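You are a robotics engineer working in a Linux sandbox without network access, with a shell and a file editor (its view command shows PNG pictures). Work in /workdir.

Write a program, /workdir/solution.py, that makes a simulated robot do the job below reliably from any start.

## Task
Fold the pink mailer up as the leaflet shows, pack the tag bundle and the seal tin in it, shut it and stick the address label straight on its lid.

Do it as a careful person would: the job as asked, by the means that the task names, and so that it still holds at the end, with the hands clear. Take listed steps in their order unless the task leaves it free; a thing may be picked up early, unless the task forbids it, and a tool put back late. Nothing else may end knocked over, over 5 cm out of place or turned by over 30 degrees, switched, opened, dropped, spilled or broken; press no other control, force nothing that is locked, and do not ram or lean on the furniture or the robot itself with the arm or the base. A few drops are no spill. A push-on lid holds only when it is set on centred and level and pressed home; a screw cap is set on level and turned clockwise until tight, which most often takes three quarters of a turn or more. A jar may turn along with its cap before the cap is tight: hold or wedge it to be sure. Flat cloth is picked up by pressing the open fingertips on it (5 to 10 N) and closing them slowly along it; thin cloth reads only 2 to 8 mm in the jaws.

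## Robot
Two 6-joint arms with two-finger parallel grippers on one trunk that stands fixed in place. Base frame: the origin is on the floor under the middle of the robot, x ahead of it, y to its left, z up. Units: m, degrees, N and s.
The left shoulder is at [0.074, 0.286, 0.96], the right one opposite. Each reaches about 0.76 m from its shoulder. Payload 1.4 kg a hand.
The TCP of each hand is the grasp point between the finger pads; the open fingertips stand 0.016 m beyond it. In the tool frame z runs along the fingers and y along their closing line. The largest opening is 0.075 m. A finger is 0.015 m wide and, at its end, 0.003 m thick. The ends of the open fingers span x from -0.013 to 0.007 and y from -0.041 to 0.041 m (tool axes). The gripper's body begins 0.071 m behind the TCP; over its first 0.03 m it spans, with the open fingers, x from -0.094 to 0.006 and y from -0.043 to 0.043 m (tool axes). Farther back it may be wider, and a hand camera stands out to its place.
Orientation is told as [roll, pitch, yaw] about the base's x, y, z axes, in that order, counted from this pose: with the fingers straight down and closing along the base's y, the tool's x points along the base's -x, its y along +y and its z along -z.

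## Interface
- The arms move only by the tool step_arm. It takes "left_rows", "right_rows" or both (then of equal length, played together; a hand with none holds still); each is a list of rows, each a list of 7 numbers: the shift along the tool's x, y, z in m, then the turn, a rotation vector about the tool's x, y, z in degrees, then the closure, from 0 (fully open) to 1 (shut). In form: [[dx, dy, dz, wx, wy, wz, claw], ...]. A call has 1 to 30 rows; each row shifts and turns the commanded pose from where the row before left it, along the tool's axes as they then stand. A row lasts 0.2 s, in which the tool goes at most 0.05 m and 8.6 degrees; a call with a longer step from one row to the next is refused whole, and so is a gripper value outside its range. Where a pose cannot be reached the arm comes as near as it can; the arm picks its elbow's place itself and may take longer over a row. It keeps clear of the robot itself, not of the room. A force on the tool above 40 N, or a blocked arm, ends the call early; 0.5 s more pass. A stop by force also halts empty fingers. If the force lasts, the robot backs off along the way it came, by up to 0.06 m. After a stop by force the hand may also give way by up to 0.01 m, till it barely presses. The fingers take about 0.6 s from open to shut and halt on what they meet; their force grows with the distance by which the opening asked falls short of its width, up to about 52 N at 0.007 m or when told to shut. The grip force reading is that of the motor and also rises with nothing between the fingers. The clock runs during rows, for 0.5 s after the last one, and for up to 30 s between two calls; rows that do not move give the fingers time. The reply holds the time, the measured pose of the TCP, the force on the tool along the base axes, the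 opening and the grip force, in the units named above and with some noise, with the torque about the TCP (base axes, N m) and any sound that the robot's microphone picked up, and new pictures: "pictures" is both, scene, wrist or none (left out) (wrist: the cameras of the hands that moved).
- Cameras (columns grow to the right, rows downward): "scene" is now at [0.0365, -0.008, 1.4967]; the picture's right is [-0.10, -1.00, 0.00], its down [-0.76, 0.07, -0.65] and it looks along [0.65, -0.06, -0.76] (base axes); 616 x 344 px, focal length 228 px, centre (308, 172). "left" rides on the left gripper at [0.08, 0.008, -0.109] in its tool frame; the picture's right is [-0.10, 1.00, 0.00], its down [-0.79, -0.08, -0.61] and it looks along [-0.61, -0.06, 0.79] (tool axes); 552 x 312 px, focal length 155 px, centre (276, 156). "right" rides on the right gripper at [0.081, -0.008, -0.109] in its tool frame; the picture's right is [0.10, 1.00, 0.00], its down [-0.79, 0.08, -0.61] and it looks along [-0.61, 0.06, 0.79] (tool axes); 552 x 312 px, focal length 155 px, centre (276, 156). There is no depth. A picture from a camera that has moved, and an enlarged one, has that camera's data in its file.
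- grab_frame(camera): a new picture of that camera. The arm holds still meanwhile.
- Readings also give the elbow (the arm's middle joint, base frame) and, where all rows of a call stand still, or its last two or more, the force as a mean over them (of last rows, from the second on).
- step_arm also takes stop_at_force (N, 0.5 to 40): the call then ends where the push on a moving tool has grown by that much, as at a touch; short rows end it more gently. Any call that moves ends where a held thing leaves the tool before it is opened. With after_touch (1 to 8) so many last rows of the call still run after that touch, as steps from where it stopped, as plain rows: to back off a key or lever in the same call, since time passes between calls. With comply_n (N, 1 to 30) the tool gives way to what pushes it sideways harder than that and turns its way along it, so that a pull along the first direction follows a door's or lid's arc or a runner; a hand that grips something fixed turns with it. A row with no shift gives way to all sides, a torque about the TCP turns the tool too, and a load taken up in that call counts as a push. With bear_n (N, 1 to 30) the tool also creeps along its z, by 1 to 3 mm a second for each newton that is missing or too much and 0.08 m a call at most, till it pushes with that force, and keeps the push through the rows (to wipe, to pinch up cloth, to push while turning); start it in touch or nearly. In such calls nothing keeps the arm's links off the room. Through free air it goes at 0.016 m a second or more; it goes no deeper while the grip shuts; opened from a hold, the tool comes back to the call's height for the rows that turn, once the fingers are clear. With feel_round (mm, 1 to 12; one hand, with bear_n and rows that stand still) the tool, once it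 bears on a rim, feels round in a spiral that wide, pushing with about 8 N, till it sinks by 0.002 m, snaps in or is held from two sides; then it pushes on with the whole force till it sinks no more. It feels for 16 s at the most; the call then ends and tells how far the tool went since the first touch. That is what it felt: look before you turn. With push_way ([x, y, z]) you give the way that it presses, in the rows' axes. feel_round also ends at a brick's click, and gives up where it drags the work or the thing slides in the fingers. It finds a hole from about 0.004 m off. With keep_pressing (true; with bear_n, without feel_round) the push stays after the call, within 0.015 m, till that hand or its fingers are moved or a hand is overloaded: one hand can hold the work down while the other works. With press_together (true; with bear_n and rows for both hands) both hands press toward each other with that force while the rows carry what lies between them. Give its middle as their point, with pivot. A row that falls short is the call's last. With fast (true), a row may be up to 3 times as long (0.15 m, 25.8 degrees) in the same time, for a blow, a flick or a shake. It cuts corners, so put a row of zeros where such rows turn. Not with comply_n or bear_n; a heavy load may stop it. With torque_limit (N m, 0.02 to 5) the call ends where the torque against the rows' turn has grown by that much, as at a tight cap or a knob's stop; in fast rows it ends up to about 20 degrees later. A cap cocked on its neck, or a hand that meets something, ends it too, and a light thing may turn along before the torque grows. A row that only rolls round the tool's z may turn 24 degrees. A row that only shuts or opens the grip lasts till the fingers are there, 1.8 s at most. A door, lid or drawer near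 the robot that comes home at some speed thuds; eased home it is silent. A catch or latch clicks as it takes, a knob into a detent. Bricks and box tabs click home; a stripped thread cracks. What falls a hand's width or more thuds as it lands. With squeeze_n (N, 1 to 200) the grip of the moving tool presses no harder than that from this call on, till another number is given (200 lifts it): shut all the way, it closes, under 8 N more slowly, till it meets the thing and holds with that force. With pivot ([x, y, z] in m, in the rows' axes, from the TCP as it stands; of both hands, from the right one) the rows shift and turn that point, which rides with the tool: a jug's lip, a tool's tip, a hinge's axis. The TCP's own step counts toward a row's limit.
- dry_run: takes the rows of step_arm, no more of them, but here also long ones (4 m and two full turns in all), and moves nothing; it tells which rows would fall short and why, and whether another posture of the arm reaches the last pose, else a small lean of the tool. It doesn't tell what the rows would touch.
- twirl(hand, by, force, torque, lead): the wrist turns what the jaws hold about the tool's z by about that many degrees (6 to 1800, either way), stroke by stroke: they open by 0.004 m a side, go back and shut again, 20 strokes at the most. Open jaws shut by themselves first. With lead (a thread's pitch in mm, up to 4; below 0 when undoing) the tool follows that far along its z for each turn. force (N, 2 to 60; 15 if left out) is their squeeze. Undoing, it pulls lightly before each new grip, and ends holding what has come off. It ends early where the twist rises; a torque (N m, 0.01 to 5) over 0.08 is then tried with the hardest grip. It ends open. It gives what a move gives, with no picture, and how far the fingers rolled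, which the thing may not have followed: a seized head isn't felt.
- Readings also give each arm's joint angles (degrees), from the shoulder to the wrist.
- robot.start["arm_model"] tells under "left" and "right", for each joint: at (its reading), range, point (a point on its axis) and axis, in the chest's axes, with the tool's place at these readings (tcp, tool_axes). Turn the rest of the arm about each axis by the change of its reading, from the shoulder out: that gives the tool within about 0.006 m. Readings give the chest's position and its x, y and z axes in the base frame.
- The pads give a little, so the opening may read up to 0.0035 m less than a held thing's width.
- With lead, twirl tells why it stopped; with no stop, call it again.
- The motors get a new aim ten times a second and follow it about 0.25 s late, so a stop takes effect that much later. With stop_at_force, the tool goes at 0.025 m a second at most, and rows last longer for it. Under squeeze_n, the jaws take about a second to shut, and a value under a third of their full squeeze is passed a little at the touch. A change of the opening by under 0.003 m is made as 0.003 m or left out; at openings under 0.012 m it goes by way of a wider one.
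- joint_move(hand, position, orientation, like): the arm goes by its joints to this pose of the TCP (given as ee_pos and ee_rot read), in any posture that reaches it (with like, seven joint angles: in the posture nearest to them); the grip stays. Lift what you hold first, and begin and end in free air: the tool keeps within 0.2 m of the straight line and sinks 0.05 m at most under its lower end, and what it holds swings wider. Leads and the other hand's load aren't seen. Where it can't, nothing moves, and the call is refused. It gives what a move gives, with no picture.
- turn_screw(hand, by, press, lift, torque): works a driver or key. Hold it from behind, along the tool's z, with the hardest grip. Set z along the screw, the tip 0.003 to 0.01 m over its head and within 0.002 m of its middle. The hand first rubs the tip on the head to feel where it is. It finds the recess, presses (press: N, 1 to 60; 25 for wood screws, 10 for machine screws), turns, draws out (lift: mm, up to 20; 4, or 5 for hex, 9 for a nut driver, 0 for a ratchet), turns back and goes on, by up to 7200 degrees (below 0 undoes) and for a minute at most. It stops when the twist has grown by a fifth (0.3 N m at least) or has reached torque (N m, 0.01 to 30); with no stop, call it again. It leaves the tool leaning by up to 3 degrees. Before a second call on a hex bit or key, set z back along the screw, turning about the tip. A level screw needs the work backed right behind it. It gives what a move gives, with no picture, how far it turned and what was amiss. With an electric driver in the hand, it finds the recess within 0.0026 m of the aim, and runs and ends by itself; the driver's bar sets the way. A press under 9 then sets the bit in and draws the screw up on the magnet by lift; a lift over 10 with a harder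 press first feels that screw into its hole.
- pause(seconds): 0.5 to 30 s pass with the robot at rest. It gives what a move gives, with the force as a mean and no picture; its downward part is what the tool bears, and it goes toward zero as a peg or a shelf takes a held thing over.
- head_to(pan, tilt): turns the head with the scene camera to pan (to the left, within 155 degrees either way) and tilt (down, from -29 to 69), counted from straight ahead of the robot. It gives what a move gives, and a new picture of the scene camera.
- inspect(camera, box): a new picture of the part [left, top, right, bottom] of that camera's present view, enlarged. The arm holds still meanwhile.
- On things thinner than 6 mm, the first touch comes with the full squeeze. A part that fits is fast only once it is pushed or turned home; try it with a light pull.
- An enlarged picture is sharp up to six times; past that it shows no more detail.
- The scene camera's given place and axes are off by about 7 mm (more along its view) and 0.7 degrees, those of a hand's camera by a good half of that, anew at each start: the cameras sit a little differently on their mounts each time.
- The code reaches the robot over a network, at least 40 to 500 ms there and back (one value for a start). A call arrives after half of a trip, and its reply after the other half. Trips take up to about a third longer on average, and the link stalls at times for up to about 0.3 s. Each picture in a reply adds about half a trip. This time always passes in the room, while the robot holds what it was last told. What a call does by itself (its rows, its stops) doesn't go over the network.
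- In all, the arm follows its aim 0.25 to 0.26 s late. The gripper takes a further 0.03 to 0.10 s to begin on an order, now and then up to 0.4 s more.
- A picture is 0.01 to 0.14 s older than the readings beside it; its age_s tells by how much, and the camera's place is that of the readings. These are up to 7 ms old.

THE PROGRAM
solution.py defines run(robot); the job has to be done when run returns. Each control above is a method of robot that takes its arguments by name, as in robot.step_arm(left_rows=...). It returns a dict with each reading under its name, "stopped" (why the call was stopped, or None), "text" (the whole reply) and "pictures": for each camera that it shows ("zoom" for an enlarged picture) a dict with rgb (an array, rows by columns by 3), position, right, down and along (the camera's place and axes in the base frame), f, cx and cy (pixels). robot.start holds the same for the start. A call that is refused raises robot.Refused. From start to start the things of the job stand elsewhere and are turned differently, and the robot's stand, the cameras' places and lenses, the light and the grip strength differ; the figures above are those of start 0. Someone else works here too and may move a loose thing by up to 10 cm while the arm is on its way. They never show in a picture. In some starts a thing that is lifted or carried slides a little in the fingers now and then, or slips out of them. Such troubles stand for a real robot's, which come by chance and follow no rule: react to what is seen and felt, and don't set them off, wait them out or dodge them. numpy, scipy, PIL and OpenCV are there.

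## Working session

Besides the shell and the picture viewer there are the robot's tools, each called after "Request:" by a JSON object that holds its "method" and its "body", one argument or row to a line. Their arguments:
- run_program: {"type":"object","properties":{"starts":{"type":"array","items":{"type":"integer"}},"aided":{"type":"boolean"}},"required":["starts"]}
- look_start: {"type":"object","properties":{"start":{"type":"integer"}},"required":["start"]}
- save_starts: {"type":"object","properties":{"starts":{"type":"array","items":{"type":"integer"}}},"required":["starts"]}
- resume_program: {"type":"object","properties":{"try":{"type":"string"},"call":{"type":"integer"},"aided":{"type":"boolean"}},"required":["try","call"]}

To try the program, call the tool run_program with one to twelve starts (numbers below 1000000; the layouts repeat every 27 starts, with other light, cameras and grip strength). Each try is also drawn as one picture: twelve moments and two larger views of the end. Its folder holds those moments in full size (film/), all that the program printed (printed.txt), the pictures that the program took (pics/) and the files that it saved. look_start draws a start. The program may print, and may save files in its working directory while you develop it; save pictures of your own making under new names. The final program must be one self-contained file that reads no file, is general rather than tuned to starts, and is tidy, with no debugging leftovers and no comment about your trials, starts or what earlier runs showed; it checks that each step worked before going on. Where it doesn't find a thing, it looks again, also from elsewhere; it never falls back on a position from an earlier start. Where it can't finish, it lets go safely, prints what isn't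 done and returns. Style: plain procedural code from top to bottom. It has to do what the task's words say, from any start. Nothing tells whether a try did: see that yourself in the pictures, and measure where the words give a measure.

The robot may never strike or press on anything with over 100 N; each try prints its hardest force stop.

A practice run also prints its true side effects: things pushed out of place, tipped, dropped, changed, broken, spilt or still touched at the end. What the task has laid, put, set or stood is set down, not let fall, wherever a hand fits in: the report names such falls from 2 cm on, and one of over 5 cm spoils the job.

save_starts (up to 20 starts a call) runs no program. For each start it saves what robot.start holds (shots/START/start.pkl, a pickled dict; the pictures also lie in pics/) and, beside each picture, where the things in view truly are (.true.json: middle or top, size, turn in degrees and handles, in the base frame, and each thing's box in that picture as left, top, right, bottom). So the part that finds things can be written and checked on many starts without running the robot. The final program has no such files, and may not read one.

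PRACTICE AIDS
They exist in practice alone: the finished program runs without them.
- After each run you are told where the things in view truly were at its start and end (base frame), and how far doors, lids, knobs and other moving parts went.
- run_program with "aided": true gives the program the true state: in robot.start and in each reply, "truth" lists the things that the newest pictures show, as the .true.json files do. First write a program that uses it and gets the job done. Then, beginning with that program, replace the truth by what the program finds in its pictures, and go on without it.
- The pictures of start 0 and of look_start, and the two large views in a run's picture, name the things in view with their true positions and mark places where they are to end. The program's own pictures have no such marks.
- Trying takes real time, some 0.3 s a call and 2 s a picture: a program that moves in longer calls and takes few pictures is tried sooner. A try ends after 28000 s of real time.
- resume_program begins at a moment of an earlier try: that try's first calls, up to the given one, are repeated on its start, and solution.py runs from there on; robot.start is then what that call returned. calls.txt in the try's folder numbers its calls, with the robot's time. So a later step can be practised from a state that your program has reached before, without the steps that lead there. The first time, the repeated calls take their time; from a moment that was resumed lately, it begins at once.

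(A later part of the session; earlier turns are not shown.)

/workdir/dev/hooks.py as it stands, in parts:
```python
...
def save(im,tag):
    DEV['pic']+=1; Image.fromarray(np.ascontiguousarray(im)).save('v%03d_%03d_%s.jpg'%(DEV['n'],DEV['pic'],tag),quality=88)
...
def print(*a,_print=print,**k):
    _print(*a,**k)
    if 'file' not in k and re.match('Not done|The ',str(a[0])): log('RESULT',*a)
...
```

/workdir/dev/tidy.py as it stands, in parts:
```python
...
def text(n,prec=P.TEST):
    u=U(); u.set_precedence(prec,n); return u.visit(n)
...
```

Request:
{"method": "run_program", "body": {
  "starts": [174,175,176,177,178,179,180,181,182,183,184,185]
}}

```text
start 174: the program ran to its end; ended at 1434 s after 620 calls; force stops 0; side effects: none; picture: runs/111_start174/film.png
truly, at the start (base frame, m): pink mailer middle [0.377, 0.214, 0.751], turned -128.0 degrees; tag bundle middle [0.427, -0.334, 0.768], turned 19.0 degrees; pink mailer inside top [0.38, 0.212, 0.752], turned -128.0 degrees; seal tin middle [0.451, -0.407, 0.767], turned 19.0 degrees; address label middle [0.398, -0.248, 0.834], turned 19.0 degrees; label feeder middle [0.385, -0.21, 0.796], turned 19.0 degrees; pink mailer right outer wall middle [0.306, 0.123, 0.751], turned to -0.0 degrees (shut 90.0, open 0.0); pink mailer right wall top middle [0.287, 0.098, 0.751], turned to -0.0 degrees (shut 90.0, open 0.0); pink mailer right inner wall middle [0.268, 0.074, 0.751], turned to -0.0 degrees (shut 90.0, open 0.0); pink mailer right back ear middle [0.377, 0.078, 0.751], turned to 0.0 degrees (shut 90.0, open 0.0); pink mailer right front ear middle [0.245, 0.18, 0.751], turned to -0.0 degrees (shut 90.0, open 0.0); swap goods board middle [0.413, -0.291, 0.754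], turned 19.0 degrees; pink mailer back wall middle [0.444, 0.162, 0.751], turned to -0.0 degrees (shut 90.0, open 0.0); pink mailer right lid wing middle [0.451, 0.032, 0.751], turned to 0.0 degrees (shut 90.0, open 0.0); pink mailer front wall middle [0.31, 0.266, 0.751], turned to 0.0 degrees (shut 90.0, open 0.0); pink mailer lid middle [0.51, 0.111, 0.751], turned to 0.0 degrees (shut 90.0, open 0.0)
truly, at the end (base frame, m): pink mailer middle [0.387, 0.123, 0.751], turned 178.0 degrees; pink mailer inside top [0.387, 0.119, 0.752], turned 178.0 degrees; address label middle [0.373, 0.123, 0.808], turned -6.0 degrees; swap goods board middle [0.413, -0.291, 0.754], turned 19.0 degrees; label feeder middle [0.385, -0.21, 0.796], turned 19.0 degrees; pink mailer front wall middle [0.39, 0.179, 0.78], turned to 89.7 degrees (shut 90.0, open 0.0); pink mailer right front ear middle [0.305, 0.158, 0.779], turned to 89.5 degrees (shut 90.0, open 0.0); pink mailer tuck flap middle [0.39, 0.177, 0.779], turned to 88.1 degrees (shut 90.0, open 0.0); pink mailer right wall top middle [0.304, 0.127, 0.809], turned to 88.5 degrees (shut 90.0, open 0.0); pink mailer right lid wing middle [0.311, 0.127, 0.785], turned to 93.4 degrees (shut 90.0, open 0.0); pink mailer right outer wall middle [0.301, 0.127, 0.78], turned to 89.6 degrees (shut 90.0, open 0.0); pink mailer right inner wall middle [0.306, 0.126, 0.781], turned to 91.3 degrees (shut 90.0, open 0.0); pink mailer lid middle [0.387, 0.122, 0.807], turned to 91.4 degrees (shut 90.0, open 0.0); desk top right drawer middle [0.462, -0.512, 0.636], slid to 0.0 (shut 0.0, open 0.33); desk top left drawer middle [0.462, 0.589, 0.636], slid to 0.0 (shut 0.0, open 0.33)
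truly, parts that move: pink mailer right outer wall turns from 90 (shut) to 0 (open) degrees: -0 at the start, -0 to 90.5 on the way, 89.6 at the end; pink mailer right wall top turns from 90 (shut) to 0 (open) degrees: -0 at the start, -0.2 to 101.3 on the way, 88.5 at the end; pink mailer right inner wall turns from 90 (shut) to 0 (open) degrees: -0 at the start, -0 to 102.6 on the way, 91.3 at the end; pink mailer right back ear turns from 90 (shut) to 0 (open) degrees: 0 at the start, -22.5 to 147.3 on the way, 89.5 at the end; pink mailer right front ear turns from 90 (shut) to 0 (open) degrees: -0 at the start, -0 to 148.7 on the way, 89.5 at the end; pink mailer back wall turns from 90 (shut) to 0 (open) degrees: -0 at the start, -1.2 to 150.1 on the way, 90.7 at the end; pink mailer right lid wing turns from 90 (shut) to 0 (open) degrees: 0 at the start, 0 to 159.6 on the way, 93.4 at the end; pink mailer front wall turns from 90 (shut) to 0 (open) degrees: 0 at the start, -5.8 to 91.5 on the way, 89.7 at the end
The mailer is folded, packed, shut and labelled.

start 175: the program ran to its end; ended at 1645 s after 630 calls; force stops 0; side effects: none; picture: runs/111_start175/film.png
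truly, at the start (base frame, m): pink mailer middle [0.398, 0.198, 0.751], turned -128.0 degrees; tag bundle middle [0.602, -0.255, 0.768], turned 5.0 degrees; pink mailer inside top [0.401, 0.195, 0.752], turned -128.0 degrees; seal tin middle [0.609, -0.332, 0.767], turned 5.0 degrees; address label middle [0.594, -0.165, 0.834], turned 5.0 degrees; pink mailer right inner wall middle [0.288, 0.058, 0.751], turned to 0.0 degrees (shut 90.0, open 0.0); pink mailer right wall top middle [0.307, 0.083, 0.751], turned to -0.0 degrees (shut 90.0, open 0.0); pink mailer right outer wall middle [0.327, 0.107, 0.751], turned to -0.0 degrees (shut 90.0, open 0.0); pink mailer right front ear middle [0.265, 0.164, 0.751], turned to -0.0 degrees (shut 90.0, open 0.0); pink mailer right back ear middle [0.397, 0.061, 0.751], turned to 0.0 degrees (shut 90.0, open 0.0); pink mailer front wall middle [0.331, 0.25, 0.751], turned to 0.0 degrees (shut 90.0, open 0.0); pink mailer back wall middle [0.465, 0.145, 0.751], turned to -0.0 degrees (shut 90.0, open 0.0); pink mailer right lid wing middle [0.471, 0.015, 0.751], turned to 0.0 degrees (shut 90.0, open 0.0); pink mailer lid middle [0.53, 0.094, 0.751], turned to -0.0 degrees (shut 90.0, open 0.0); pink mailer left front ear middle [0.399, 0.334, 0.751], turned to -0.0 degrees (shut 90.0, open 0.0); pink mailer left outer wall middle [0.469, 0.288, 0.751], turned to -0.0 degrees (shut 90.0, open 0.0)
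truly, at the end (base frame, m): pink mailer middle [0.396, 0.071, 0.751], turned -159.0 degrees; pink mailer inside top [0.397, 0.067, 0.752], turned -159.0 degrees; seal tin middle [0.36, 0.067, 0.76], turned 58.0 degrees; address label middle [0.377, 0.065, 0.808], turned 21.0 degrees; pink mailer front wall middle [0.376, 0.124, 0.78], turned to 89.7 degrees (shut 90.0, open 0.0); pink mailer tuck flap middle [0.376, 0.122, 0.779], turned to 88.1 degrees (shut 90.0, open 0.0)
truly, parts that move: pink mailer right inner wall turns from 90 (shut) to 0 (open) degrees: 0 at the start, 0 to 107.3 on the way, 90.7 at the end; pink mailer right wall top turns from 90 (shut) to 0 (open) degrees: -0 at the start, -0.2 to 101.3 on the way, 89 at the end; pink mailer right outer wall turns from 90 (shut) to 0 (open) degrees: -0 at the start, -0 to 90.5 on the way, 89.6 at the end; pink mailer right front ear turns from 90 (shut) to 0 (open) degrees: -0 at the start, -0 to 152.3 on the way, 89.5 at the end; pink mailer right back ear turns from 90 (shut) to 0 (open) degrees: 0 at the start, -21.9 to 143.1 on the way, 89.5 at the end; pink mailer front wall turns from 90 (shut) to 0 (open) degrees: 0 at the start, -6.2 to 91.5 on the way, 89.7 at the end; pink mailer back wall turns from 90 (shut) to 0 (open) degrees: -0 at the start, -1.3 to 149.9 on the way, 90.7 at the end; pink mailer right lid wing turns from 90 (shut) to 0 (open) degrees: 0 at the start, 0 to 159.2 on the way, 93.5 at the end
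The mailer is folded, packed, shut and labelled.

start 176: the program ran to its end; ended at 1768 s after 728 calls; force stops 1, the hardest at 40 N; side effects: none; picture: runs/111_start176/film.png
truly, at the start (base frame, m): pink mailer middle [0.464, 0.089, 0.751], turned -75.0 degrees; tag bundle middle [0.464, -0.236, 0.768], turned -75.0 degrees; pink mailer inside top [0.468, 0.09, 0.752], turned -75.0 degrees; seal tin middle [0.389, -0.255, 0.767], turned -75.0 degrees; address label middle [0.551, -0.213, 0.834], turned -75.0 degrees; pink mailer left front ear middle [0.355, 0.171, 0.751], turned to -0.0 degrees (shut 90.0, open 0.0); pink mailer front wall middle [0.382, 0.066, 0.751], turned to 0.0 degrees (shut 90.0, open 0.0); pink mailer left outer wall middle [0.433, 0.2, 0.751], turned to -0.0 degrees (shut 90.0, open 0.0); pink mailer left wall top middle [0.425, 0.23, 0.751], turned to 0.0 degrees (shut 90.0, open 0.0); pink mailer left inner wall middle [0.417, 0.26, 0.751], turned to 0.0 degrees (shut 90.0, open 0.0); pink mailer right front ear middle [0.412, -0.037, 0.751], turned to -0.0 degrees (shut 90.0, open 0.0); pink mailer left back ear middle [0.516, 0.215, 0.751], turned to 0.0 degrees (shut 90.0, open 0.0); pink mailer right outer wall middle [0.494, -0.022, 0.751], turned to -0.0 degrees (shut 90.0, open 0.0); pink mailer back wall middle [0.546, 0.111, 0.751], turned to -0.0 degrees (shut 90.0, open 0.0); pink mailer right wall top middle [0.502, -0.052, 0.751], turned to 0.0 degrees (shut 90.0, open 0.0); swap goods board middle [0.507, -0.225, 0.754], turned -75.0 degrees
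truly, at the end (base frame, m): pink mailer middle [0.389, 0.121, 0.751], turned 178.0 degrees; tag bundle middle [0.423, 0.104, 0.761], turned 91.0 degrees; seal tin middle [0.367, 0.123, 0.76], turned -79.0 degrees; address label middle [0.371, 0.121, 0.808], turned -1.0 degrees; pink mailer front wall middle [0.391, 0.177, 0.78], turned to 89.7 degrees (shut 90.0, open 0.0); pink mailer tuck flap middle [0.391, 0.175, 0.779], turned to 88.1 degrees (shut 90.0, open 0.0); pink mailer right wall top middle [0.305, 0.124, 0.809], turned to 93.4 degrees (shut 90.0, open 0.0); pink mailer right lid wing middle [0.313, 0.124, 0.785], turned to 94.2 degrees (shut 90.0, open 0.0); pink mailer right outer wall middle [0.303, 0.124, 0.78], turned to 89.6 degrees (shut 90.0, open 0.0); pink mailer lid middle [0.389, 0.12, 0.807], turned to 91.4 degrees (shut 90.0, open 0.0); swap goods board middle [0.507, -0.225, 0.754], turned -75.0 degrees
truly, parts that move: pink mailer left front ear turns from 90 (shut) to 0 (open) degrees: -0 at the start, -0 to 153.3 on the way, 89.5 at the end; pink mailer front wall turns from 90 (shut) to 0 (open) degrees: 0 at the start, -8 to 91.5 on the way, 89.7 at the end; pink mailer left outer wall turns from 90 (shut) to 0 (open) degrees: -0 at the start, -0.1 to 90.5 on the way, 89.6 at the end; pink mailer left wall top turns from 90 (shut) to 0 (open) degrees: 0 at the start, 0 to 102.6 on the way, 96 at the end; pink mailer left inner wall turns from 90 (shut) to 0 (open) degrees: 0 at the start, 0 to 100.5 on the way, 83.3 at the end; pink mailer right front ear turns from 90 (shut) to 0 (open) degrees: -0 at the start, -0 to 150.3 on the way, 89.5 at the end; pink mailer left back ear turns from 90 (shut) to 0 (open) degrees: 0 at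 the start, -11.1 to 157.3 on the way, 89.5 at the end; pink mailer right outer wall turns from 90 (shut) to 0 (open) degrees: -0 at the start, -0.1 to 90.5 on the way, 89.6 at the end
While trying to close the right side: the arms were stopped: stopped in row 2 (left hand): the force on the tool passed its limit at 40 N (the readings are from after the stop); the commanded pose is now the measured one.
The mailer is folded, packed, shut and labelled.

start 177: the program ran to its end; ended at 1650 s after 649 calls; force stops 0; side effects: none; picture: runs/111_start177/film.png
truly, at the start (base frame, m): pink mailer middle [0.342, 0.173, 0.751], turned -91.0 degrees; tag bundle middle [0.515, -0.269, 0.768], turned 47.0 degrees; pink mailer inside top [0.346, 0.173, 0.752], turned -91.0 degrees; seal tin middle [0.571, -0.322, 0.767], turned 47.0 degrees; address label middle [0.448, -0.208, 0.834], turned 47.0 degrees; pink mailer right front ear middle [0.256, 0.067, 0.751], turned to -0.0 degrees (shut 90.0, open 0.0); pink mailer right outer wall middle [0.34, 0.058, 0.751], turned to 0.0 degrees (shut 90.0, open 0.0); pink mailer right wall top middle [0.339, 0.027, 0.751], turned to 0.0 degrees (shut 90.0, open 0.0); pink mailer front wall middle [0.257, 0.175, 0.751], turned to -0.0 degrees (shut 90.0, open 0.0); pink mailer right inner wall middle [0.338, -0.004, 0.751], turned to 0.0 degrees (shut 90.0, open 0.0); pink mailer right back ear middle [0.423, 0.063, 0.751], turned to 0.0 degrees (shut 90.0, open 0.0); pink mailer back wall middle [0.427, 0.171, 0.751], turned to -0.0 degrees (shut 90.0, open 0.0); pink mailer left front ear middle [0.261, 0.283, 0.751], turned to -0.0 degrees (shut 90.0, open 0.0); pink mailer left outer wall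 middle [0.344, 0.288, 0.751], turned to -0.0 degrees (shut 90.0, open 0.0); pink mailer right lid wing middle [0.511, 0.07, 0.751], turned to 0.0 degrees (shut 90.0, open 0.0); label feeder middle [0.419, -0.18, 0.796], turned 47.0 degrees
truly, at the end (base frame, m): pink mailer middle [0.391, 0.09, 0.751], turned -173.0 degrees; tag bundle middle [0.426, 0.084, 0.761], turned -79.0 degrees; pink mailer inside top [0.391, 0.086, 0.752], turned -173.0 degrees; seal tin middle [0.368, 0.088, 0.76], turned 56.0 degrees; address label middle [0.369, 0.084, 0.808], turned 9.0 degrees; label feeder middle [0.419, -0.18, 0.796], turned 47.0 degrees; pink mailer front wall middle [0.384, 0.146, 0.78], turned to 89.8 degrees (shut 90.0, open 0.0); pink mailer tuck flap middle [0.384, 0.144, 0.779], turned to 88.1 degrees (shut 90.0, open 0.0); swap goods board middle [0.482, -0.239, 0.754], turned 47.0 degrees; pink mailer right front ear middle [0.304, 0.11, 0.779], turned to 89.5 degrees (shut 90.0, open 0.0)
truly, parts that move: pink mailer right front ear turns from 90 (shut) to 0 (open) degrees: -0 at the start, -0 to 138.3 on the way, 89.5 at the end; pink mailer right outer wall turns from 90 (shut) to 0 (open) degrees: 0 at the start, 0 to 90.5 on the way, 89.6 at the end; pink mailer right wall top turns from 90 (shut) to 0 (open) degrees: 0 at the start, -0.2 to 101.3 on the way, 88 at the end; pink mailer front wall turns from 90 (shut) to 0 (open) degrees: -0 at the start, -6.8 to 91.5 on the way, 89.8 at the end; pink mailer right inner wall turns from 90 (shut) to 0 (open) degrees: 0 at the start, 0 to 99.8 on the way, 91.7 at the end; pink mailer right back ear turns from 90 (shut) to 0 (open) degrees: 0 at the start, -23.7 to 146.2 on the way, 89.5 at the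 end; pink mailer back wall turns from 90 (shut) to 0 (open) degrees: -0 at the start, -1.4 to 150.5 on the way, 90.7 at the end; pink mailer left front ear turns from 90 (shut) to 0 (open) degrees: -0 at the start, -0 to 146.5 on the way, 89.5 at the end
The mailer is folded, packed, shut and labelled.

start 178: the program ran to its end; ended at 1705 s after 650 calls; force stops 0; side effects: none; picture: runs/111_start178/film.png
truly, at the start (base frame, m): pink mailer middle [0.445, 0.118, 0.751], turned -119.0 degrees; tag bundle middle [0.495, -0.273, 0.768], turned 144.0 degrees; pink mailer inside top [0.448, 0.116, 0.752], turned -119.0 degrees; seal tin middle [0.54, -0.211, 0.767], turned 144.0 degrees; address label middle [0.442, -0.347, 0.834], turned 144.0 degrees; pink mailer right front ear middle [0.319, 0.064, 0.751], turned to -0.0 degrees (shut 90.0, open 0.0); pink mailer right wall top middle [0.373, -0.01, 0.751], turned to 0.0 degrees (shut 90.0, open 0.0); pink mailer right inner wall middle [0.358, -0.037, 0.751], turned to 0.0 degrees (shut 90.0, open 0.0); pink mailer right outer wall middle [0.389, 0.017, 0.751], turned to -0.0 degrees (shut 90.0, open 0.0); label feeder middle [0.419, -0.38, 0.796], turned 144.0 degrees; pink mailer front wall middle [0.371, 0.159, 0.751], turned to 0.0 degrees (shut 90.0, open 0.0); swap goods board middle [0.469, -0.31, 0.754], turned 144.0 degrees; pink mailer right back ear middle [0.465, -0.017, 0.751], turned to 0.0 degrees (shut 90.0, open 0.0); pink mailer back wall middle [0.519, 0.076, 0.751], turned to -0.0 degrees (shut 90.0, open 0.0); pink mailer left front ear middle [0.425, 0.253, 0.751], turned to -0.0 degrees (shut 90.0, open 0.0); pink mailer right lid wing middle [0.545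, -0.052, 0.751], turned to 0.0 degrees (shut 90.0, open 0.0)
truly, at the end (base frame, m): address label middle [0.359, 0.087, 0.808], turned 145.0 degrees; label feeder middle [0.419, -0.38, 0.796], turned 144.0 degrees; swap goods board middle [0.469, -0.31, 0.754], turned 144.0 degrees; pink mailer right wall top middle [0.303, 0.126, 0.809], turned to 87.0 degrees (shut 90.0, open 0.0); pink mailer right outer wall middle [0.301, 0.127, 0.78], turned to 89.6 degrees (shut 90.0, open 0.0); pink mailer right lid wing middle [0.308, 0.122, 0.785], turned to 91.7 degrees (shut 90.0, open 0.0); desk top right drawer middle [0.512, -0.512, 0.636], slid to 0.0 (shut 0.0, open 0.33)
truly, parts that move: pink mailer right front ear turns from 90 (shut) to 0 (open) degrees: -0 at the start, -0 to 150.7 on the way, 89.5 at the end; pink mailer right wall top turns from 90 (shut) to 0 (open) degrees: 0 at the start, -0.2 to 102.4 on the way, 87 at the end; pink mailer right inner wall turns from 90 (shut) to 0 (open) degrees: 0 at the start, 0 to 93.1 on the way, 92.6 at the end; pink mailer right outer wall turns from 90 (shut) to 0 (open) degrees: -0 at the start, -0.1 to 90.5 on the way, 89.6 at the end; pink mailer front wall turns from 90 (shut) to 0 (open) degrees: 0 at the start, -8.2 to 91.5 on the way, 89.8 at the end; pink mailer right back ear turns from 90 (shut) to 0 (open) degrees: 0 at the start, -19.4 to 143.5 on the way, 89.5 at the end; pink mailer back wall turns from 90 (shut) to 0 (open) degrees: -0 at the start, -1.2 to 149 on the way, 90.7 at the end; pink mailer left front ear turns from 90 (shut) to 0 (open) degrees: -0 at the start, -0 to 149.8 on the way, 89.5 at the end
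The mailer is folded, packed, shut and labelled.

start 179: the program ran to its end; ended at 1580 s after 637 calls; force stops 0; side effects: none; picture: runs/111_start179/film.png
truly, at the start (base frame, m): pink mailer middle [0.377, 0.166, 0.751], turned -164.0 degrees; tag bundle middle [0.535, -0.347, 0.768], turned -12.0 degrees; pink mailer inside top [0.378, 0.162, 0.752], turned -164.0 degrees; seal tin middle [0.519, -0.422, 0.767], turned -12.0 degrees; address label middle [0.554, -0.258, 0.834], turned -12.0 degrees; pink mailer right back ear middle [0.295, 0.057, 0.751], turned to 0.0 degrees (shut 90.0, open 0.0); pink mailer right lid wing middle [0.327, -0.025, 0.751], turned to 0.0 degrees (shut 90.0, open 0.0); pink mailer right outer wall middle [0.266, 0.135, 0.751], turned to -0.0 degrees (shut 90.0, open 0.0); pink mailer right wall top middle [0.236, 0.127, 0.751], turned to -0.0 degrees (shut 90.0, open 0.0); pink mailer right inner wall middle [0.206, 0.118, 0.751], turned to -0.0 degrees (shut 90.0, open 0.0); pink mailer back wall middle [0.4, 0.084, 0.751], turned to -0.0 degrees (shut 90.0, open 0.0); pink mailer lid middle [0.422, 0.003, 0.751], turned to 0.0 degrees (shut 90.0, open 0.0); pink mailer right front ear middle [0.25, 0.217, 0.751], turned to -0.0 degrees (shut 90.0, open 0.0); pink mailer tuck flap middle [0.444, -0.074, 0.751], turned to -0.0 degrees (shut 90.0, open 0.0); pink mailer front wall middle [0.354, 0.247, 0.751], turned to 0.0 degrees (shut 90.0, open 0.0); pink mailer left back ear middle [0.503, 0.115, 0.751], turned to 0.0 degrees (shut 90.0, open 0.0)
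truly, at the end (base frame, m): pink mailer middle [0.403, 0.119, 0.751], turned 169.0 degrees; tag bundle middle [0.433, 0.102, 0.761], turned -97.0 degrees; pink mailer inside top [0.402, 0.115, 0.752], turned 169.0 degrees; seal tin middle [0.377, 0.125, 0.76], turned -22.0 degrees; address label middle [0.385, 0.129, 0.808], turned -13.0 degrees; pink mailer right front ear middle [0.327, 0.166, 0.779], turned to 89.5 degrees (shut 90.0, open 0.0); pink mailer right wall top middle [0.321, 0.135, 0.809], turned to 87.7 degrees (shut 90.0, open 0.0); pink mailer front wall middle [0.414, 0.174, 0.78], turned to 89.5 degrees (shut 90.0, open 0.0); pink mailer tuck flap middle [0.413, 0.172, 0.779], turned to 88.3 degrees (shut 90.0, open 0.0); pink mailer right lid wing middle [0.328, 0.134, 0.785], turned to 93.4 degrees (shut 90.0, open 0.0); pink mailer right outer wall middle [0.319, 0.135, 0.78], turned to 89.6 degrees (shut 90.0, open 0.0); pink mailer right inner wall middle [0.323, 0.134, 0.781], turned to 92.2 degrees (shut 90.0, open 0.0); mailer leaflet middle [0.673, 0.525, 0.883], turned -102.0 degrees; swap goods board middle [0.544, -0.303, 0.754], turned -12.0 degrees; pink mailer lid middle [0.403, 0.119, 0.807], turned to 91.2 degrees (shut 90.0, open 0.0); desk top right drawer middle [0.462, -0.512, 0.636], slid to 0.0 (shut 0.0, open 0.33)
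truly, parts that move: pink mailer right back ear turns from 90 (shut) to 0 (open) degrees: 0 at the start, -14.2 to 149.6 on the way, 89.5 at the end; pink mailer right lid wing turns from 90 (shut) to 0 (open) degrees: 0 at the start, 0 to 159.2 on the way, 93.4 at the end; pink mailer right outer wall turns from 90 (shut) to 0 (open) degrees: -0 at the start, -0 to 90.5 on the way, 89.6 at the end; pink mailer right wall top turns from 90 (shut) to 0 (open) degrees: -0 at the start, -0.4 to 102.8 on the way, 87.7 at the end; pink mailer right inner wall turns from 90 (shut) to 0 (open) degrees: -0 at the start, -0 to 107.1 on the way, 92.2 at the end; pink mailer back wall turns from 90 (shut) to 0 (open) degrees: -0 at the start, -0.8 to 147.4 on the way, 90.9 at the end; pink mailer lid turns from 90 (shut) to 0 (open) degrees: 0 at the start, -28.9 to 91.5 on the way, 91.2 at the end; pink mailer right front ear turns from 90 (shut) to 0 (open) degrees: -0 at the start, -0 to 148.7 on the way, 89.5 at the end
The mailer is folded, packed, shut and labelled.

start 180: the program ran to its end; ended at 1454 s after 599 calls; force stops 0; side effects: none; picture: runs/111_start180/film.png
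truly, at the start (base frame, m): pink mailer middle [0.355, 0.01, 0.751], turned -105.0 degrees; tag bundle middle [0.552, -0.371, 0.768], turned -24.0 degrees; pink mailer inside top [0.359, 0.009, 0.752], turned -105.0 degrees; seal tin middle [0.52, -0.442, 0.767], turned -24.0 degrees; address label middle [0.589, -0.289, 0.834], turned -24.0 degrees; pink mailer front wall middle [0.273, 0.031, 0.751], turned to -0.0 degrees (shut 90.0, open 0.0); pink mailer right front ear middle [0.247, -0.074, 0.751], turned to -0.0 degrees (shut 90.0, open 0.0); pink mailer right outer wall middle [0.326, -0.102, 0.751], turned to -0.0 degrees (shut 90.0, open 0.0); pink mailer left front ear middle [0.302, 0.135, 0.751], turned to -0.0 degrees (shut 90.0, open 0.0); pink mailer right wall top middle [0.318, -0.132, 0.751], turned to 0.0 degrees (shut 90.0, open 0.0); pink mailer left outer wall middle [0.384, 0.121, 0.751], turned to -0.0 degrees (shut 90.0, open 0.0); pink mailer back wall middle [0.437, -0.012, 0.751], turned to -0.0 degrees (shut 90.0, open 0.0); pink mailer right inner wall middle [0.31, -0.162, 0.751], turned to 0.0 degrees (shut 90.0, open 0.0); pink mailer left wall top middle [0.392, 0.151, 0.751], turned to 0.0 degrees (shut 90.0, open 0.0); pink mailer right back ear middle [0.408, -0.116, 0.751], turned to 0.0 degrees (shut 90.0, open 0.0); pink mailer left back ear middle [0.463, 0.093, 0.751], turned to 0.0 degrees (shut 90.0, open 0.0)
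truly, at the end (base frame, m): pink mailer middle [0.389, 0.118, 0.751], turned -177.0 degrees; tag bundle middle [0.424, 0.105, 0.761], turned -81.0 degrees; pink mailer inside top [0.389, 0.114, 0.752], turned -177.0 degrees; seal tin middle [0.365, 0.116, 0.76], turned -22.0 degrees; address label middle [0.372, 0.119, 0.808], turned 2.0 degrees; pink mailer front wall middle [0.386, 0.174, 0.78], turned to 89.6 degrees (shut 90.0, open 0.0); pink mailer tuck flap middle [0.386, 0.172, 0.779], turned to 88.2 degrees (shut 90.0, open 0.0); pink mailer right front ear middle [0.304, 0.145, 0.779], turned to 89.5 degrees (shut 90.0, open 0.0); swap goods board middle [0.57, -0.33, 0.754], turned -24.0 degrees; pink mailer right wall top middle [0.306, 0.113, 0.809], turned to 88.5 degrees (shut 90.0, open 0.0); pink mailer right lid wing middle [0.311, 0.114, 0.785], turned to 89.0 degrees (shut 90.0, open 0.0); pink mailer lid middle [0.389, 0.118, 0.807], turned to 91.3 degrees (shut 90.0, open 0.0); pink mailer right inner wall middle [0.308, 0.114, 0.781], turned to 90.8 degrees (shut 90.0, open 0.0); pink mailer right outer wall middle [0.303, 0.113, 0.78], turned to 89.5 degrees (shut 90.0, open 0.0); pink mailer left front ear middle [0.471, 0.155, 0.779], turned to 89.5 degrees (shut 90.0, open 0.0)
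truly, parts that move: pink mailer front wall turns from 90 (shut) to 0 (open) degrees: -0 at the start, -6.3 to 91.5 on the way, 89.6 at the end; pink mailer right front ear turns from 90 (shut) to 0 (open) degrees: -0 at the start, -0 to 149.7 on the way, 89.5 at the end; pink mailer right outer wall turns from 90 (shut) to 0 (open) degrees: -0 at the start, -0.1 to 90.5 on the way, 89.5 at the end; pink mailer left front ear turns from 90 (shut) to 0 (open) degrees: -0 at the start, -0 to 150.2 on the way, 89.5 at the end; pink mailer right wall top turns from 90 (shut) to 0 (open) degrees: 0 at the start, -0.3 to 101.6 on the way, 88.5 at the end; pink mailer left outer wall turns from 90 (shut) to 0 (open) degrees: -0 at the start, -0 to 90.5 on the way, 89.5 at the end; pink mailer back wall turns from 90 (shut) to 0 (open) degrees: -0 at the start, -2.5 to 147.5 on the way, 90.8 at the end; pink mailer right inner wall turns from 90 (shut) to 0 (open) degrees: 0 at the start, 0 to 95.2 on the way, 90.8 at the end
The mailer is folded, packed, shut and labelled.

start 181: the program ran to its end; ended at 1668 s after 719 calls; force stops 0; side effects: none; picture: runs/111_start181/film.png
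truly, at the start (base frame, m): pink mailer middle [0.473, 0.228, 0.751], turned -83.0 degrees; tag bundle middle [0.532, -0.232, 0.768], turned 8.0 degrees; pink mailer inside top [0.477, 0.229, 0.752], turned -83.0 degrees; seal tin middle [0.543, -0.309, 0.767], turned 8.0 degrees; address label middle [0.52, -0.143, 0.834], turned 8.0 degrees; pink mailer right front ear middle [0.404, 0.11, 0.751], turned to -0.0 degrees (shut 90.0, open 0.0); pink mailer front wall middle [0.389, 0.217, 0.751], turned to -0.0 degrees (shut 90.0, open 0.0); pink mailer right outer wall middle [0.487, 0.114, 0.751], turned to -0.0 degrees (shut 90.0, open 0.0); pink mailer right wall top middle [0.491, 0.083, 0.751], turned to 0.0 degrees (shut 90.0, open 0.0); pink mailer right inner wall middle [0.495, 0.052, 0.751], turned to 0.0 degrees (shut 90.0, open 0.0); pink mailer left front ear middle [0.376, 0.325, 0.751], turned to -0.0 degrees (shut 90.0, open 0.0); label feeder middle [0.514, -0.103, 0.796], turned 8.0 degrees; pink mailer right back ear middle [0.569, 0.132, 0.751], turned to 0.0 degrees (shut 90.0, open 0.0); pink mailer left outer wall middle [0.458, 0.342, 0.751], turned to -0.0 degrees (shut 90.0, open 0.0); pink mailer back wall middle [0.557, 0.239, 0.751], turned to -0.0 degrees (shut 90.0, open 0.0); pink mailer left wall top middle [0.454, 0.373, 0.751], turned to 0.0 degrees (shut 90.0, open 0.0)
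truly, at the end (base frame, m): pink mailer middle [0.419, 0.114, 0.751], turned 178.0 degrees; address label middle [0.404, 0.114, 0.808], turned -2.0 degrees; pink mailer right front ear middle [0.337, 0.149, 0.779], turned to 89.5 degrees (shut 90.0, open 0.0); pink mailer front wall middle [0.422, 0.17, 0.78], turned to 89.7 degrees (shut 90.0, open 0.0); pink mailer tuck flap middle [0.421, 0.168, 0.779], turned to 88.1 degrees (shut 90.0, open 0.0); pink mailer right wall top middle [0.336, 0.117, 0.809], turned to 87.6 degrees (shut 90.0, open 0.0); pink mailer right lid wing middle [0.342, 0.118, 0.785], turned to 89.8 degrees (shut 90.0, open 0.0); pink mailer right outer wall middle [0.333, 0.118, 0.78], turned to 89.6 degrees (shut 90.0, open 0.0); pink mailer right inner wall middle [0.338, 0.117, 0.781], turned to 92.2 degrees (shut 90.0, open 0.0); pink mailer lid middle [0.419, 0.114, 0.807], turned to 91.4 degrees (shut 90.0, open 0.0)
truly, parts that move: pink mailer right front ear turns from 90 (shut) to 0 (open) degrees: -0 at the start, -0 to 153.8 on the way, 89.5 at the end; pink mailer front wall turns from 90 (shut) to 0 (open) degrees: -0 at the start, -7.1 to 91.5 on the way, 89.7 at the end; pink mailer right outer wall turns from 90 (shut) to 0 (open) degrees: -0 at the start, -3.4 to 90.5 on the way, 89.6 at the end; pink mailer right wall top turns from 90 (shut) to 0 (open) degrees: 0 at the start, 0 to 101.9 on the way, 87.6 at the end; pink mailer right inner wall turns from 90 (shut) to 0 (open) degrees: 0 at the start, 0 to 95.4 on the way, 92.2 at the end; pink mailer left front ear turns from 90 (shut) to 0 (open) degrees: -0 at the start, -0 to 163.2 on the way, 89.5 at the end; pink mailer right back ear turns from 90 (shut)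 to 0 (open) degrees: 0 at the start, -12.1 to 145.5 on the way, 89.5 at the end; pink mailer left outer wall turns from 90 (shut) to 0 (open) degrees: -0 at the start, -0 to 90.6 on the way, 89.6 at the end
The mailer is folded, packed, shut and labelled.

start 182: the program ran to its end; ended at 1590 s after 685 calls; force stops 0; side effects: none; picture: runs/111_start182/film.png
truly, at the start (base frame, m): pink mailer middle [0.333, 0.152, 0.751], turned -107.0 degrees; tag bundle middle [0.469, -0.272, 0.768], turned 53.0 degrees; pink mailer inside top [0.337, 0.15, 0.752], turned -107.0 degrees; seal tin middle [0.53, -0.318, 0.767], turned 53.0 degrees; address label middle [0.397, -0.218, 0.834], turned 53.0 degrees; label feeder middle [0.364, -0.193, 0.796], turned 53.0 degrees; pink mailer right outer wall middle [0.3, 0.042, 0.751], turned to -0.0 degrees (shut 90.0, open 0.0); pink mailer right wall top middle [0.291, 0.012, 0.751], turned to 0.0 degrees (shut 90.0, open 0.0); pink mailer right front ear middle [0.222, 0.072, 0.751], turned to -0.0 degrees (shut 90.0, open 0.0); pink mailer right inner wall middle [0.282, -0.018, 0.751], turned to 0.0 degrees (shut 90.0, open 0.0); pink mailer right back ear middle [0.382, 0.024, 0.751], turned to 0.0 degrees (shut 90.0, open 0.0); pink mailer front wall middle [0.252, 0.176, 0.751], turned to 0.0 degrees (shut 90.0, open 0.0); swap goods board middle [0.433, -0.245, 0.754], turned 53.0 degrees; pink mailer back wall middle [0.415, 0.127, 0.751], turned to -0.0 degrees (shut 90.0, open 0.0); pink mailer right lid wing middle [0.468, 0.007, 0.751], turned to 0.0 degrees (shut 90.0, open 0.0); pink mailer lid middle [0.495, 0.103, 0.751], turned to -0.0 degrees (shut 90.0, open 0.0)
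truly, at the end (base frame, m): pink mailer middle [0.388, 0.09, 0.751], turned -169.0 degrees; tag bundle middle [0.427, 0.085, 0.761], turned -73.0 degrees; pink mailer inside top [0.388, 0.086, 0.752], turned -169.0 degrees; seal tin middle [0.35, 0.081, 0.76], turned 22.0 degrees; address label middle [0.368, 0.087, 0.808], turned 12.0 degrees; label feeder middle [0.364, -0.193, 0.796], turned 53.0 degrees; swap goods board middle [0.433, -0.245, 0.754], turned 53.0 degrees; pink mailer front wall middle [0.377, 0.145, 0.78], turned to 89.6 degrees (shut 90.0, open 0.0); pink mailer tuck flap middle [0.377, 0.143, 0.779], turned to 88.2 degrees (shut 90.0, open 0.0); desk top right drawer middle [0.462, -0.462, 0.636], slid to 0.0 (shut 0.0, open 0.33); mailer leaflet middle [0.676, 0.522, 0.883], turned -79.0 degrees; pink mailer right front ear middle [0.299, 0.104, 0.779], turned to 89.5 degrees (shut 90.0, open 0.0)
truly, parts that move: pink mailer right outer wall turns from 90 (shut) to 0 (open) degrees: -0 at the start, -0 to 90.5 on the way, 89.5 at the end; pink mailer right wall top turns from 90 (shut) to 0 (open) degrees: 0 at the start, -0.2 to 101 on the way, 88.9 at the end; pink mailer right front ear turns from 90 (shut) to 0 (open) degrees: -0 at the start, -0 to 137.6 on the way, 89.5 at the end; pink mailer right inner wall turns from 90 (shut) to 0 (open) degrees: 0 at the start, 0 to 99.7 on the way, 90.7 at the end; pink mailer right back ear turns from 90 (shut) to 0 (open) degrees: 0 at the start, -23 to 143.4 on the way, 89.5 at the end; pink mailer front wall turns from 90 (shut) to 0 (open) degrees: 0 at the start, -7.9 to 91.5 on the way, 89.6 at the end; pink mailer back wall turns from 90 (shut) to 0 (open) degrees: -0 at the start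, -0.9 to 150.3 on the way, 90.9 at the end; pink mailer right lid wing turns from 90 (shut) to 0 (open) degrees: 0 at the start, 0 to 158.8 on the way, 92.9 at the end
The mailer is folded, packed, shut and labelled.

start 183: the program ran to its end; ended at 2146 s after 833 calls; force stops 1, the hardest at 42 N; side effects: none; picture: runs/111_start183/film.png
truly, at the start (base frame, m): pink mailer middle [0.441, 0.218, 0.751], turned -87.0 degrees; tag bundle middle [0.645, -0.074, 0.768], turned 109.0 degrees; pink mailer inside top [0.445, 0.218, 0.752], turned -87.0 degrees; seal tin middle [0.718, -0.05, 0.767], turned 109.0 degrees; address label middle [0.559, -0.104, 0.834], turned 109.0 degrees; pink mailer front wall middle [0.357, 0.214, 0.751], turned to -0.0 degrees (shut 90.0, open 0.0); pink mailer right front ear middle [0.363, 0.106, 0.751], turned to -0.0 degrees (shut 90.0, open 0.0); pink mailer left front ear middle [0.353, 0.322, 0.751], turned to -0.0 degrees (shut 90.0, open 0.0); pink mailer right outer wall middle [0.447, 0.103, 0.751], turned to 0.0 degrees (shut 90.0, open 0.0); pink mailer right wall top middle [0.448, 0.072, 0.751], turned to 0.0 degrees (shut 90.0, open 0.0); pink mailer left outer wall middle [0.436, 0.333, 0.751], turned to 0.0 degrees (shut 90.0, open 0.0); pink mailer right inner wall middle [0.45, 0.041, 0.751], turned to 0.0 degrees (shut 90.0, open 0.0); pink mailer left wall top middle [0.435, 0.364, 0.751], turned to 0.0 degrees (shut 90.0, open 0.0); pink mailer back wall middle [0.526, 0.222, 0.751], turned to -0.0 degrees (shut 90.0, open 0.0); pink mailer left inner wall middle [0.433, 0.395, 0.751], turned to 0.0 degrees (shut 90.0, open 0.0); pink mailer right back ear middle [0.53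, 0.114, 0.751], turned to 0.0 degrees (shut 90.0, open 0.0)
truly, at the end (base frame, m): pink mailer middle [0.404, 0.164, 0.751], turned -91.0 degrees; tag bundle middle [0.58, -0.017, 0.768], turned 111.0 degrees; pink mailer inside top [0.408, 0.164, 0.752], turned -91.0 degrees; seal tin middle [0.717, -0.049, 0.767], turned 109.0 degrees; address label middle [0.551, -0.108, 0.834], turned 73.0 degrees; pink mailer left lid wing middle [0.467, 0.261, 0.866], turned to 17.6 degrees (shut 90.0, open 0.0); pink mailer left wall top middle [0.406, 0.248, 0.809], turned to 91.1 degrees (shut 90.0, open 0.0); pink mailer left front ear middle [0.375, 0.249, 0.778], turned to 89.5 degrees (shut 90.0, open 0.0); pink mailer left outer wall middle [0.406, 0.25, 0.78], turned to 89.6 degrees (shut 90.0, open 0.0); pink mailer left inner wall middle [0.406, 0.246, 0.78], turned to 89.2 degrees (shut 90.0, open 0.0); pink mailer tuck flap middle [0.487, 0.163, 0.942], turned to 0.4 degrees (shut 90.0, open 0.0); pink mailer front wall middle [0.349, 0.166, 0.78], turned to 91.1 degrees (shut 90.0, open 0.0); pink mailer lid middle [0.471, 0.163, 0.863], turned to -12.0 degrees (shut 90.0, open 0.0); pink mailer back wall middle [0.46, 0.163, 0.78], turned to 90.3 degrees (shut 90.0, open 0.0); pink mailer right wall top middle [0.402, 0.081, 0.809], turned to 91.7 degrees (shut 90.0, open 0.0)
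truly, parts that move: pink mailer front wall turns from 90 (shut) to 0 (open) degrees: -0 at the start, -7.5 to 91.3 on the way, 91.1 at the end; pink mailer right front ear turns from 90 (shut) to 0 (open) degrees: -0 at the start, -1.7 to 144.8 on the way, 89.5 at the end; pink mailer left front ear turns from 90 (shut) to 0 (open) degrees: -0 at the start, -0 to 157.7 on the way, 89.5 at the end; pink mailer right outer wall turns from 90 (shut) to 0 (open) degrees: 0 at the start, -0.1 to 90.5 on the way, 89.6 at the end; pink mailer right wall top turns from 90 (shut) to 0 (open) degrees: 0 at the start, -0.4 to 101.1 on the way, 91.7 at the end; pink mailer left outer wall turns from 90 (shut) to 0 (open) degrees: 0 at the start, -0.1 to 90.6 on the way, 89.6 at the end; pink mailer right inner wall turns from 90 (shut) to 0 (open) degrees: 0 at the start, 0 to 95.2 on the way, 88.7 at the end; pink mailer left wall top turns from 90 (shut) to 0 (open) degrees: 0 at the start, 0 to 102.8 on the way, 91.1 at the end
While trying to pack the tag bundle: found no room to pack the tag bundle.
While trying to pack the tag bundle: a finger came down on something.
While trying to pack the tag bundle: the tag bundle could not be lined up.
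While trying to pack the tag bundle: the tag bundle is not in the jaws.
While trying to pack the mailer: could not pack the tag bundle.
While trying to pack the tag bundle: the tag bundle is not in the jaws.
While trying to pack the tag bundle: the arms were stopped: stopped in row 4 (left hand): the force on the tool passed its limit at 42 N (the readings are from after the stop); the commanded pose is now the measured one.
While trying to pack the tag bundle: cannot find the tag bundle.
While trying to pack the tag bundle: cannot find the tag bundle.
While trying to pack the mailer: could not pack the tag bundle.
Not done: pack the mailer, shut it, stick the label on.

start 184: the program ran to its end; ended at 1959 s after 815 calls; force stops 3, the hardest at 40 N; side effects: none; picture: runs/111_start184/film.png
truly, at the start (base frame, m): pink mailer middle [0.442, 0.269, 0.751], turned -21.0 degrees; tag bundle middle [0.648, -0.17, 0.768], turned 20.0 degrees; pink mailer inside top [0.443, 0.273, 0.752], turned -21.0 degrees; seal tin middle [0.675, -0.242, 0.767], turned 20.0 degrees; address label middle [0.617, -0.085, 0.834], turned 20.0 degrees; pink mailer left front ear middle [0.311, 0.23, 0.751], turned to -0.0 degrees (shut 90.0, open 0.0); pink mailer front wall middle [0.412, 0.19, 0.751], turned to 0.0 degrees (shut 90.0, open 0.0); pink mailer left outer wall middle [0.335, 0.31, 0.751], turned to -0.0 degrees (shut 90.0, open 0.0); pink mailer left wall top middle [0.305, 0.321, 0.751], turned to -0.0 degrees (shut 90.0, open 0.0); pink mailer left inner wall middle [0.277, 0.332, 0.751], turned to -0.0 degrees (shut 90.0, open 0.0); pink mailer left back ear middle [0.371, 0.386, 0.751], turned to 0.0 degrees (shut 90.0, open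 0.0); pink mailer back wall middle [0.472, 0.348, 0.751], turned to -0.0 degrees (shut 90.0, open 0.0); pink mailer right front ear middle [0.513, 0.152, 0.751], turned to -0.0 degrees (shut 90.0, open 0.0); pink mailer right outer wall middle [0.549, 0.228, 0.751], turned to -0.0 degrees (shut 90.0, open 0.0); pink mailer right wall top middle [0.578, 0.216, 0.751], turned to 0.0 degrees (shut 90.0, open 0.0); pink mailer left lid wing middle [0.411, 0.464, 0.751], turned to 0.0 degrees (shut 90.0, open 0.0)
truly, at the end (base frame, m): pink mailer middle [0.396, 0.088, 0.751], turned -157.0 degrees; address label middle [0.373, 0.089, 0.808], turned 25.0 degrees; pink mailer front wall middle [0.374, 0.139, 0.78], turned to 89.7 degrees (shut 90.0, open 0.0); pink mailer tuck flap middle [0.375, 0.138, 0.779], turned to 88.1 degrees (shut 90.0, open 0.0)
truly, parts that move: pink mailer left front ear turns from 90 (shut) to 0 (open) degrees: -0 at the start, -0 to 151.4 on the way, 89.5 at the end; pink mailer front wall turns from 90 (shut) to 0 (open) degrees: 0 at the start, -6.7 to 91.5 on the way, 89.7 at the end; pink mailer left outer wall turns from 90 (shut) to 0 (open) degrees: -0 at the start, -0.1 to 90.5 on the way, 89.5 at the end; pink mailer left wall top turns from 90 (shut) to 0 (open) degrees: -0 at the start, -0 to 102.5 on the way, 89.7 at the end; pink mailer left inner wall turns from 90 (shut) to 0 (open) degrees: -0 at the start, -0 to 94.9 on the way, 89.6 at the end; pink mailer left back ear turns from 90 (shut) to 0 (open) degrees: 0 at the start, -20.1 to 152.4 on the way, 89.5 at the end; pink mailer back wall turns from 90 (shut) to 0 (open) degrees: -0 at the start, -2.5 to 149.2 on the way, 90.7 at the end; pink mailer right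 front ear turns from 90 (shut) to 0 (open) degrees: -0 at the start, -0 to 152.5 on the way, 89.5 at the end
While trying to fold the right back ear: the arms were stopped: stopped in row 4 (right hand): the force on the tool passed its limit at 40 N (the readings are from after the stop); the commanded pose is now the measured one.
While trying to fold the right back ear: the arms were stopped: stopped in row 4 (right hand): the force on the tool passed its limit at 40 N (the readings are from after the stop); the commanded pose is now the measured one.
While trying to fold the right back ear: the arms were stopped: stopped in row 4 (right hand): the force on the tool passed its limit at 40 N (the readings are from after the stop); the commanded pose is now the measured one.
While trying to fold the ears in: could not fold the right back ear.
The mailer is folded, packed, shut and labelled.

start 185: the program ran to its end; ended at 1694 s after 674 calls; force stops 0; side effects: none; picture: runs/111_start185/film.png
truly, at the start (base frame, m): pink mailer middle [0.474, 0.174, 0.751], turned -103.0 degrees; tag bundle middle [0.588, -0.21, 0.768], turned 122.0 degrees; pink mailer inside top [0.478, 0.173, 0.752], turned -103.0 degrees; seal tin middle [0.653, -0.169, 0.767], turned 122.0 degrees; address label middle [0.511, -0.257, 0.834], turned 122.0 degrees; pink mailer right front ear middle [0.368, 0.088, 0.751], turned to -0.0 degrees (shut 90.0, open 0.0); pink mailer front wall middle [0.391, 0.193, 0.751], turned to 0.0 degrees (shut 90.0, open 0.0); pink mailer right outer wall middle [0.448, 0.062, 0.751], turned to -0.0 degrees (shut 90.0, open 0.0); pink mailer right wall top middle [0.441, 0.031, 0.751], turned to 0.0 degrees (shut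 90.0, open 0.0); pink mailer right inner wall middle [0.434, 0.001, 0.751], turned to 0.0 degrees (shut 90.0, open 0.0); pink mailer left front ear middle [0.417, 0.298, 0.751], turned to -0.0 degrees (shut 90.0, open 0.0); pink mailer right back ear middle [0.53, 0.05, 0.751], turned to 0.0 degrees (shut 90.0, open 0.0); pink mailer back wall middle [0.557, 0.154, 0.751], turned to -0.0 degrees (shut 90.0, open 0.0); pink mailer left outer wall middle [0.5, 0.286, 0.751], turned to -0.0 degrees (shut 90.0, open 0.0); label feeder middle [0.476, -0.278, 0.796], turned 122.0 degrees; pink mailer left wall top middle [0.507, 0.316, 0.751], turned to 0.0 degrees (shut 90.0, open 0.0)
truly, at the end (base frame, m): tag bundle middle [0.41, 0.123, 0.761], turned 95.0 degrees; seal tin middle [0.346, 0.125, 0.76], turned 133.0 degrees; address label middle [0.349, 0.121, 0.808], turned 178.0 degrees; label feeder middle [0.476, -0.279, 0.796], turned 122.0 degrees; pink mailer front wall middle [0.372, 0.178, 0.78], turned to 89.5 degrees (shut 90.0, open 0.0); pink mailer tuck flap middle [0.372, 0.176, 0.779], turned to 88.3 degrees (shut 90.0, open 0.0); pink mailer right wall top middle [0.287, 0.123, 0.809], turned to 88.4 degrees (shut 90.0, open 0.0); pink mailer right lid wing middle [0.294, 0.123, 0.785], turned to 92.2 degrees (shut 90.0, open 0.0); pink mailer right outer wall middle [0.285, 0.123, 0.78], turned to 89.5 degrees (shut 90.0, open 0.0); swap goods board middle [0.549, -0.233, 0.754], turned 122.0 degrees; pink mailer lid middle [0.371, 0.121, 0.807], turned to 91.2 degrees (shut 90.0, open 0.0)
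truly, parts that move: pink mailer right front ear turns from 90 (shut) to 0 (open) degrees: -0 at the start, -0 to 148.2 on the way, 89.5 at the end; pink mailer front wall turns from 90 (shut) to 0 (open) degrees: 0 at the start, -7.1 to 91.5 on the way, 89.5 at the end; pink mailer right outer wall turns from 90 (shut) to 0 (open) degrees: -0 at the start, -0.1 to 90.5 on the way, 89.5 at the end; pink mailer right wall top turns from 90 (shut) to 0 (open) degrees: 0 at the start, -0.3 to 102.7 on the way, 88.4 at the end; pink mailer right inner wall turns from 90 (shut) to 0 (open) degrees: 0 at the start, 0 to 107.4 on the way, 90.8 at the end; pink mailer left front ear turns from 90 (shut) to 0 (open) degrees: -0 at the start, -0 to 154.6 on the way, 89.5 at the end; pink mailer right back ear turns from 90 (shut) to 0 (open) degrees: 0 at the start, -20.3 to 148.3 on the way, 89.5 at the end; pink mailer back wall turns from 90 (shut) to 0 (open) degrees: -0 at the start, -1.1 to 149.4 on the way, 90.9 at the end
While trying to stick the label on: the arms were stopped: stopped in row 1 (left hand): the arm was blocked (hand on something outside); the commanded pose is now the measured one.
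The mailer is folded, packed, shut and labelled.
```

```bash
cd /workdir; cmp solution.py /tmp/final_C.py && echo same; ls runs/111_start178 runs/111_start178/film; python3 - <<'E'
from PIL import Image
print(Image.open('/workdir/runs/111_start178/film.png').size)
E
```

```text
same
runs/111_start178:
calls.txt
film
film.png
pics
printed.txt
solution.py

runs/111_start178/film:
00_0s.png
01_34s.png
02_86s.png
03_139s.png
04_231s.png
05_365s.png
06_595s.png
07_738s.png
08_914s.png
09_1126s.png
10_1398s.png
11_1705s.png
(1280, 1000)
```

View /workdir/runs/111_start178/film.png

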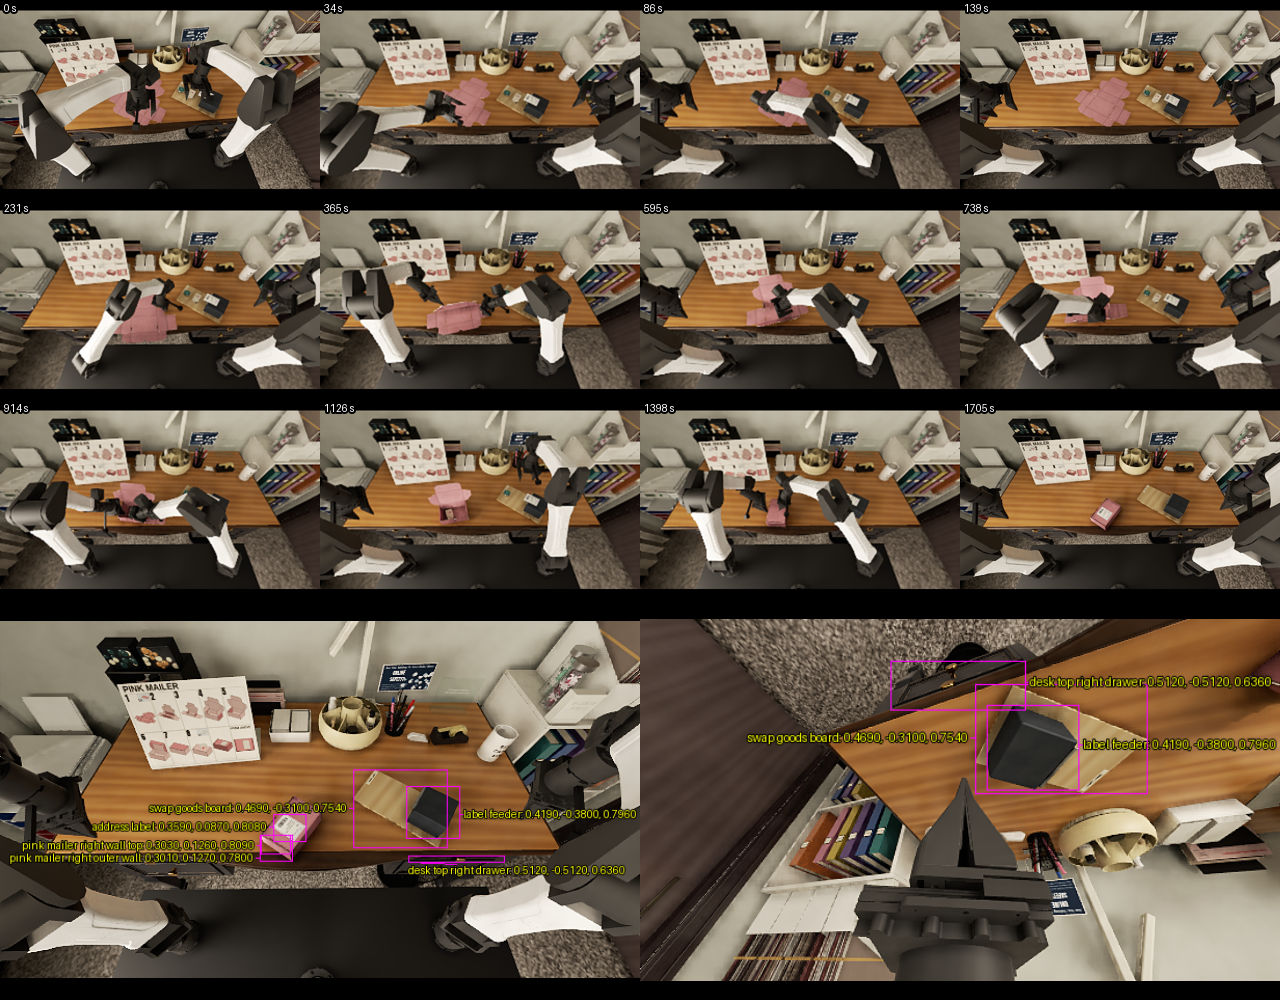

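```bash
cd /workdir; python3 - <<'E'
import glob
from PIL import Image,ImageDraw
ims=[]
for s in range(174,186):
    f=[p for p in sorted(glob.glob('runs/111_start%d/pics/*.png'%s),key=lambda p:int(p.split('/')[-1].split('_')[0])) if 'zoom' in p]
    im=Image.open(f[-1]).convert('RGB'); im=im.resize((500,int(500*im.height/im.width))); ImageDraw.Draw(im).text((4,4),'%d %s'%(s,f[-1].split('/')[-1]),fill=(255,255,0)); ims.append(im)
h=max(i.height for i in ims); M=Image.new('RGB',(1500,h*4))
for k,i in enumerate(ims): M.paste(i,(k%3*500,k//3*h))
M.save('/tmp/m.png'); print(M.size)
E
```

```text
(1500, 1116)
```

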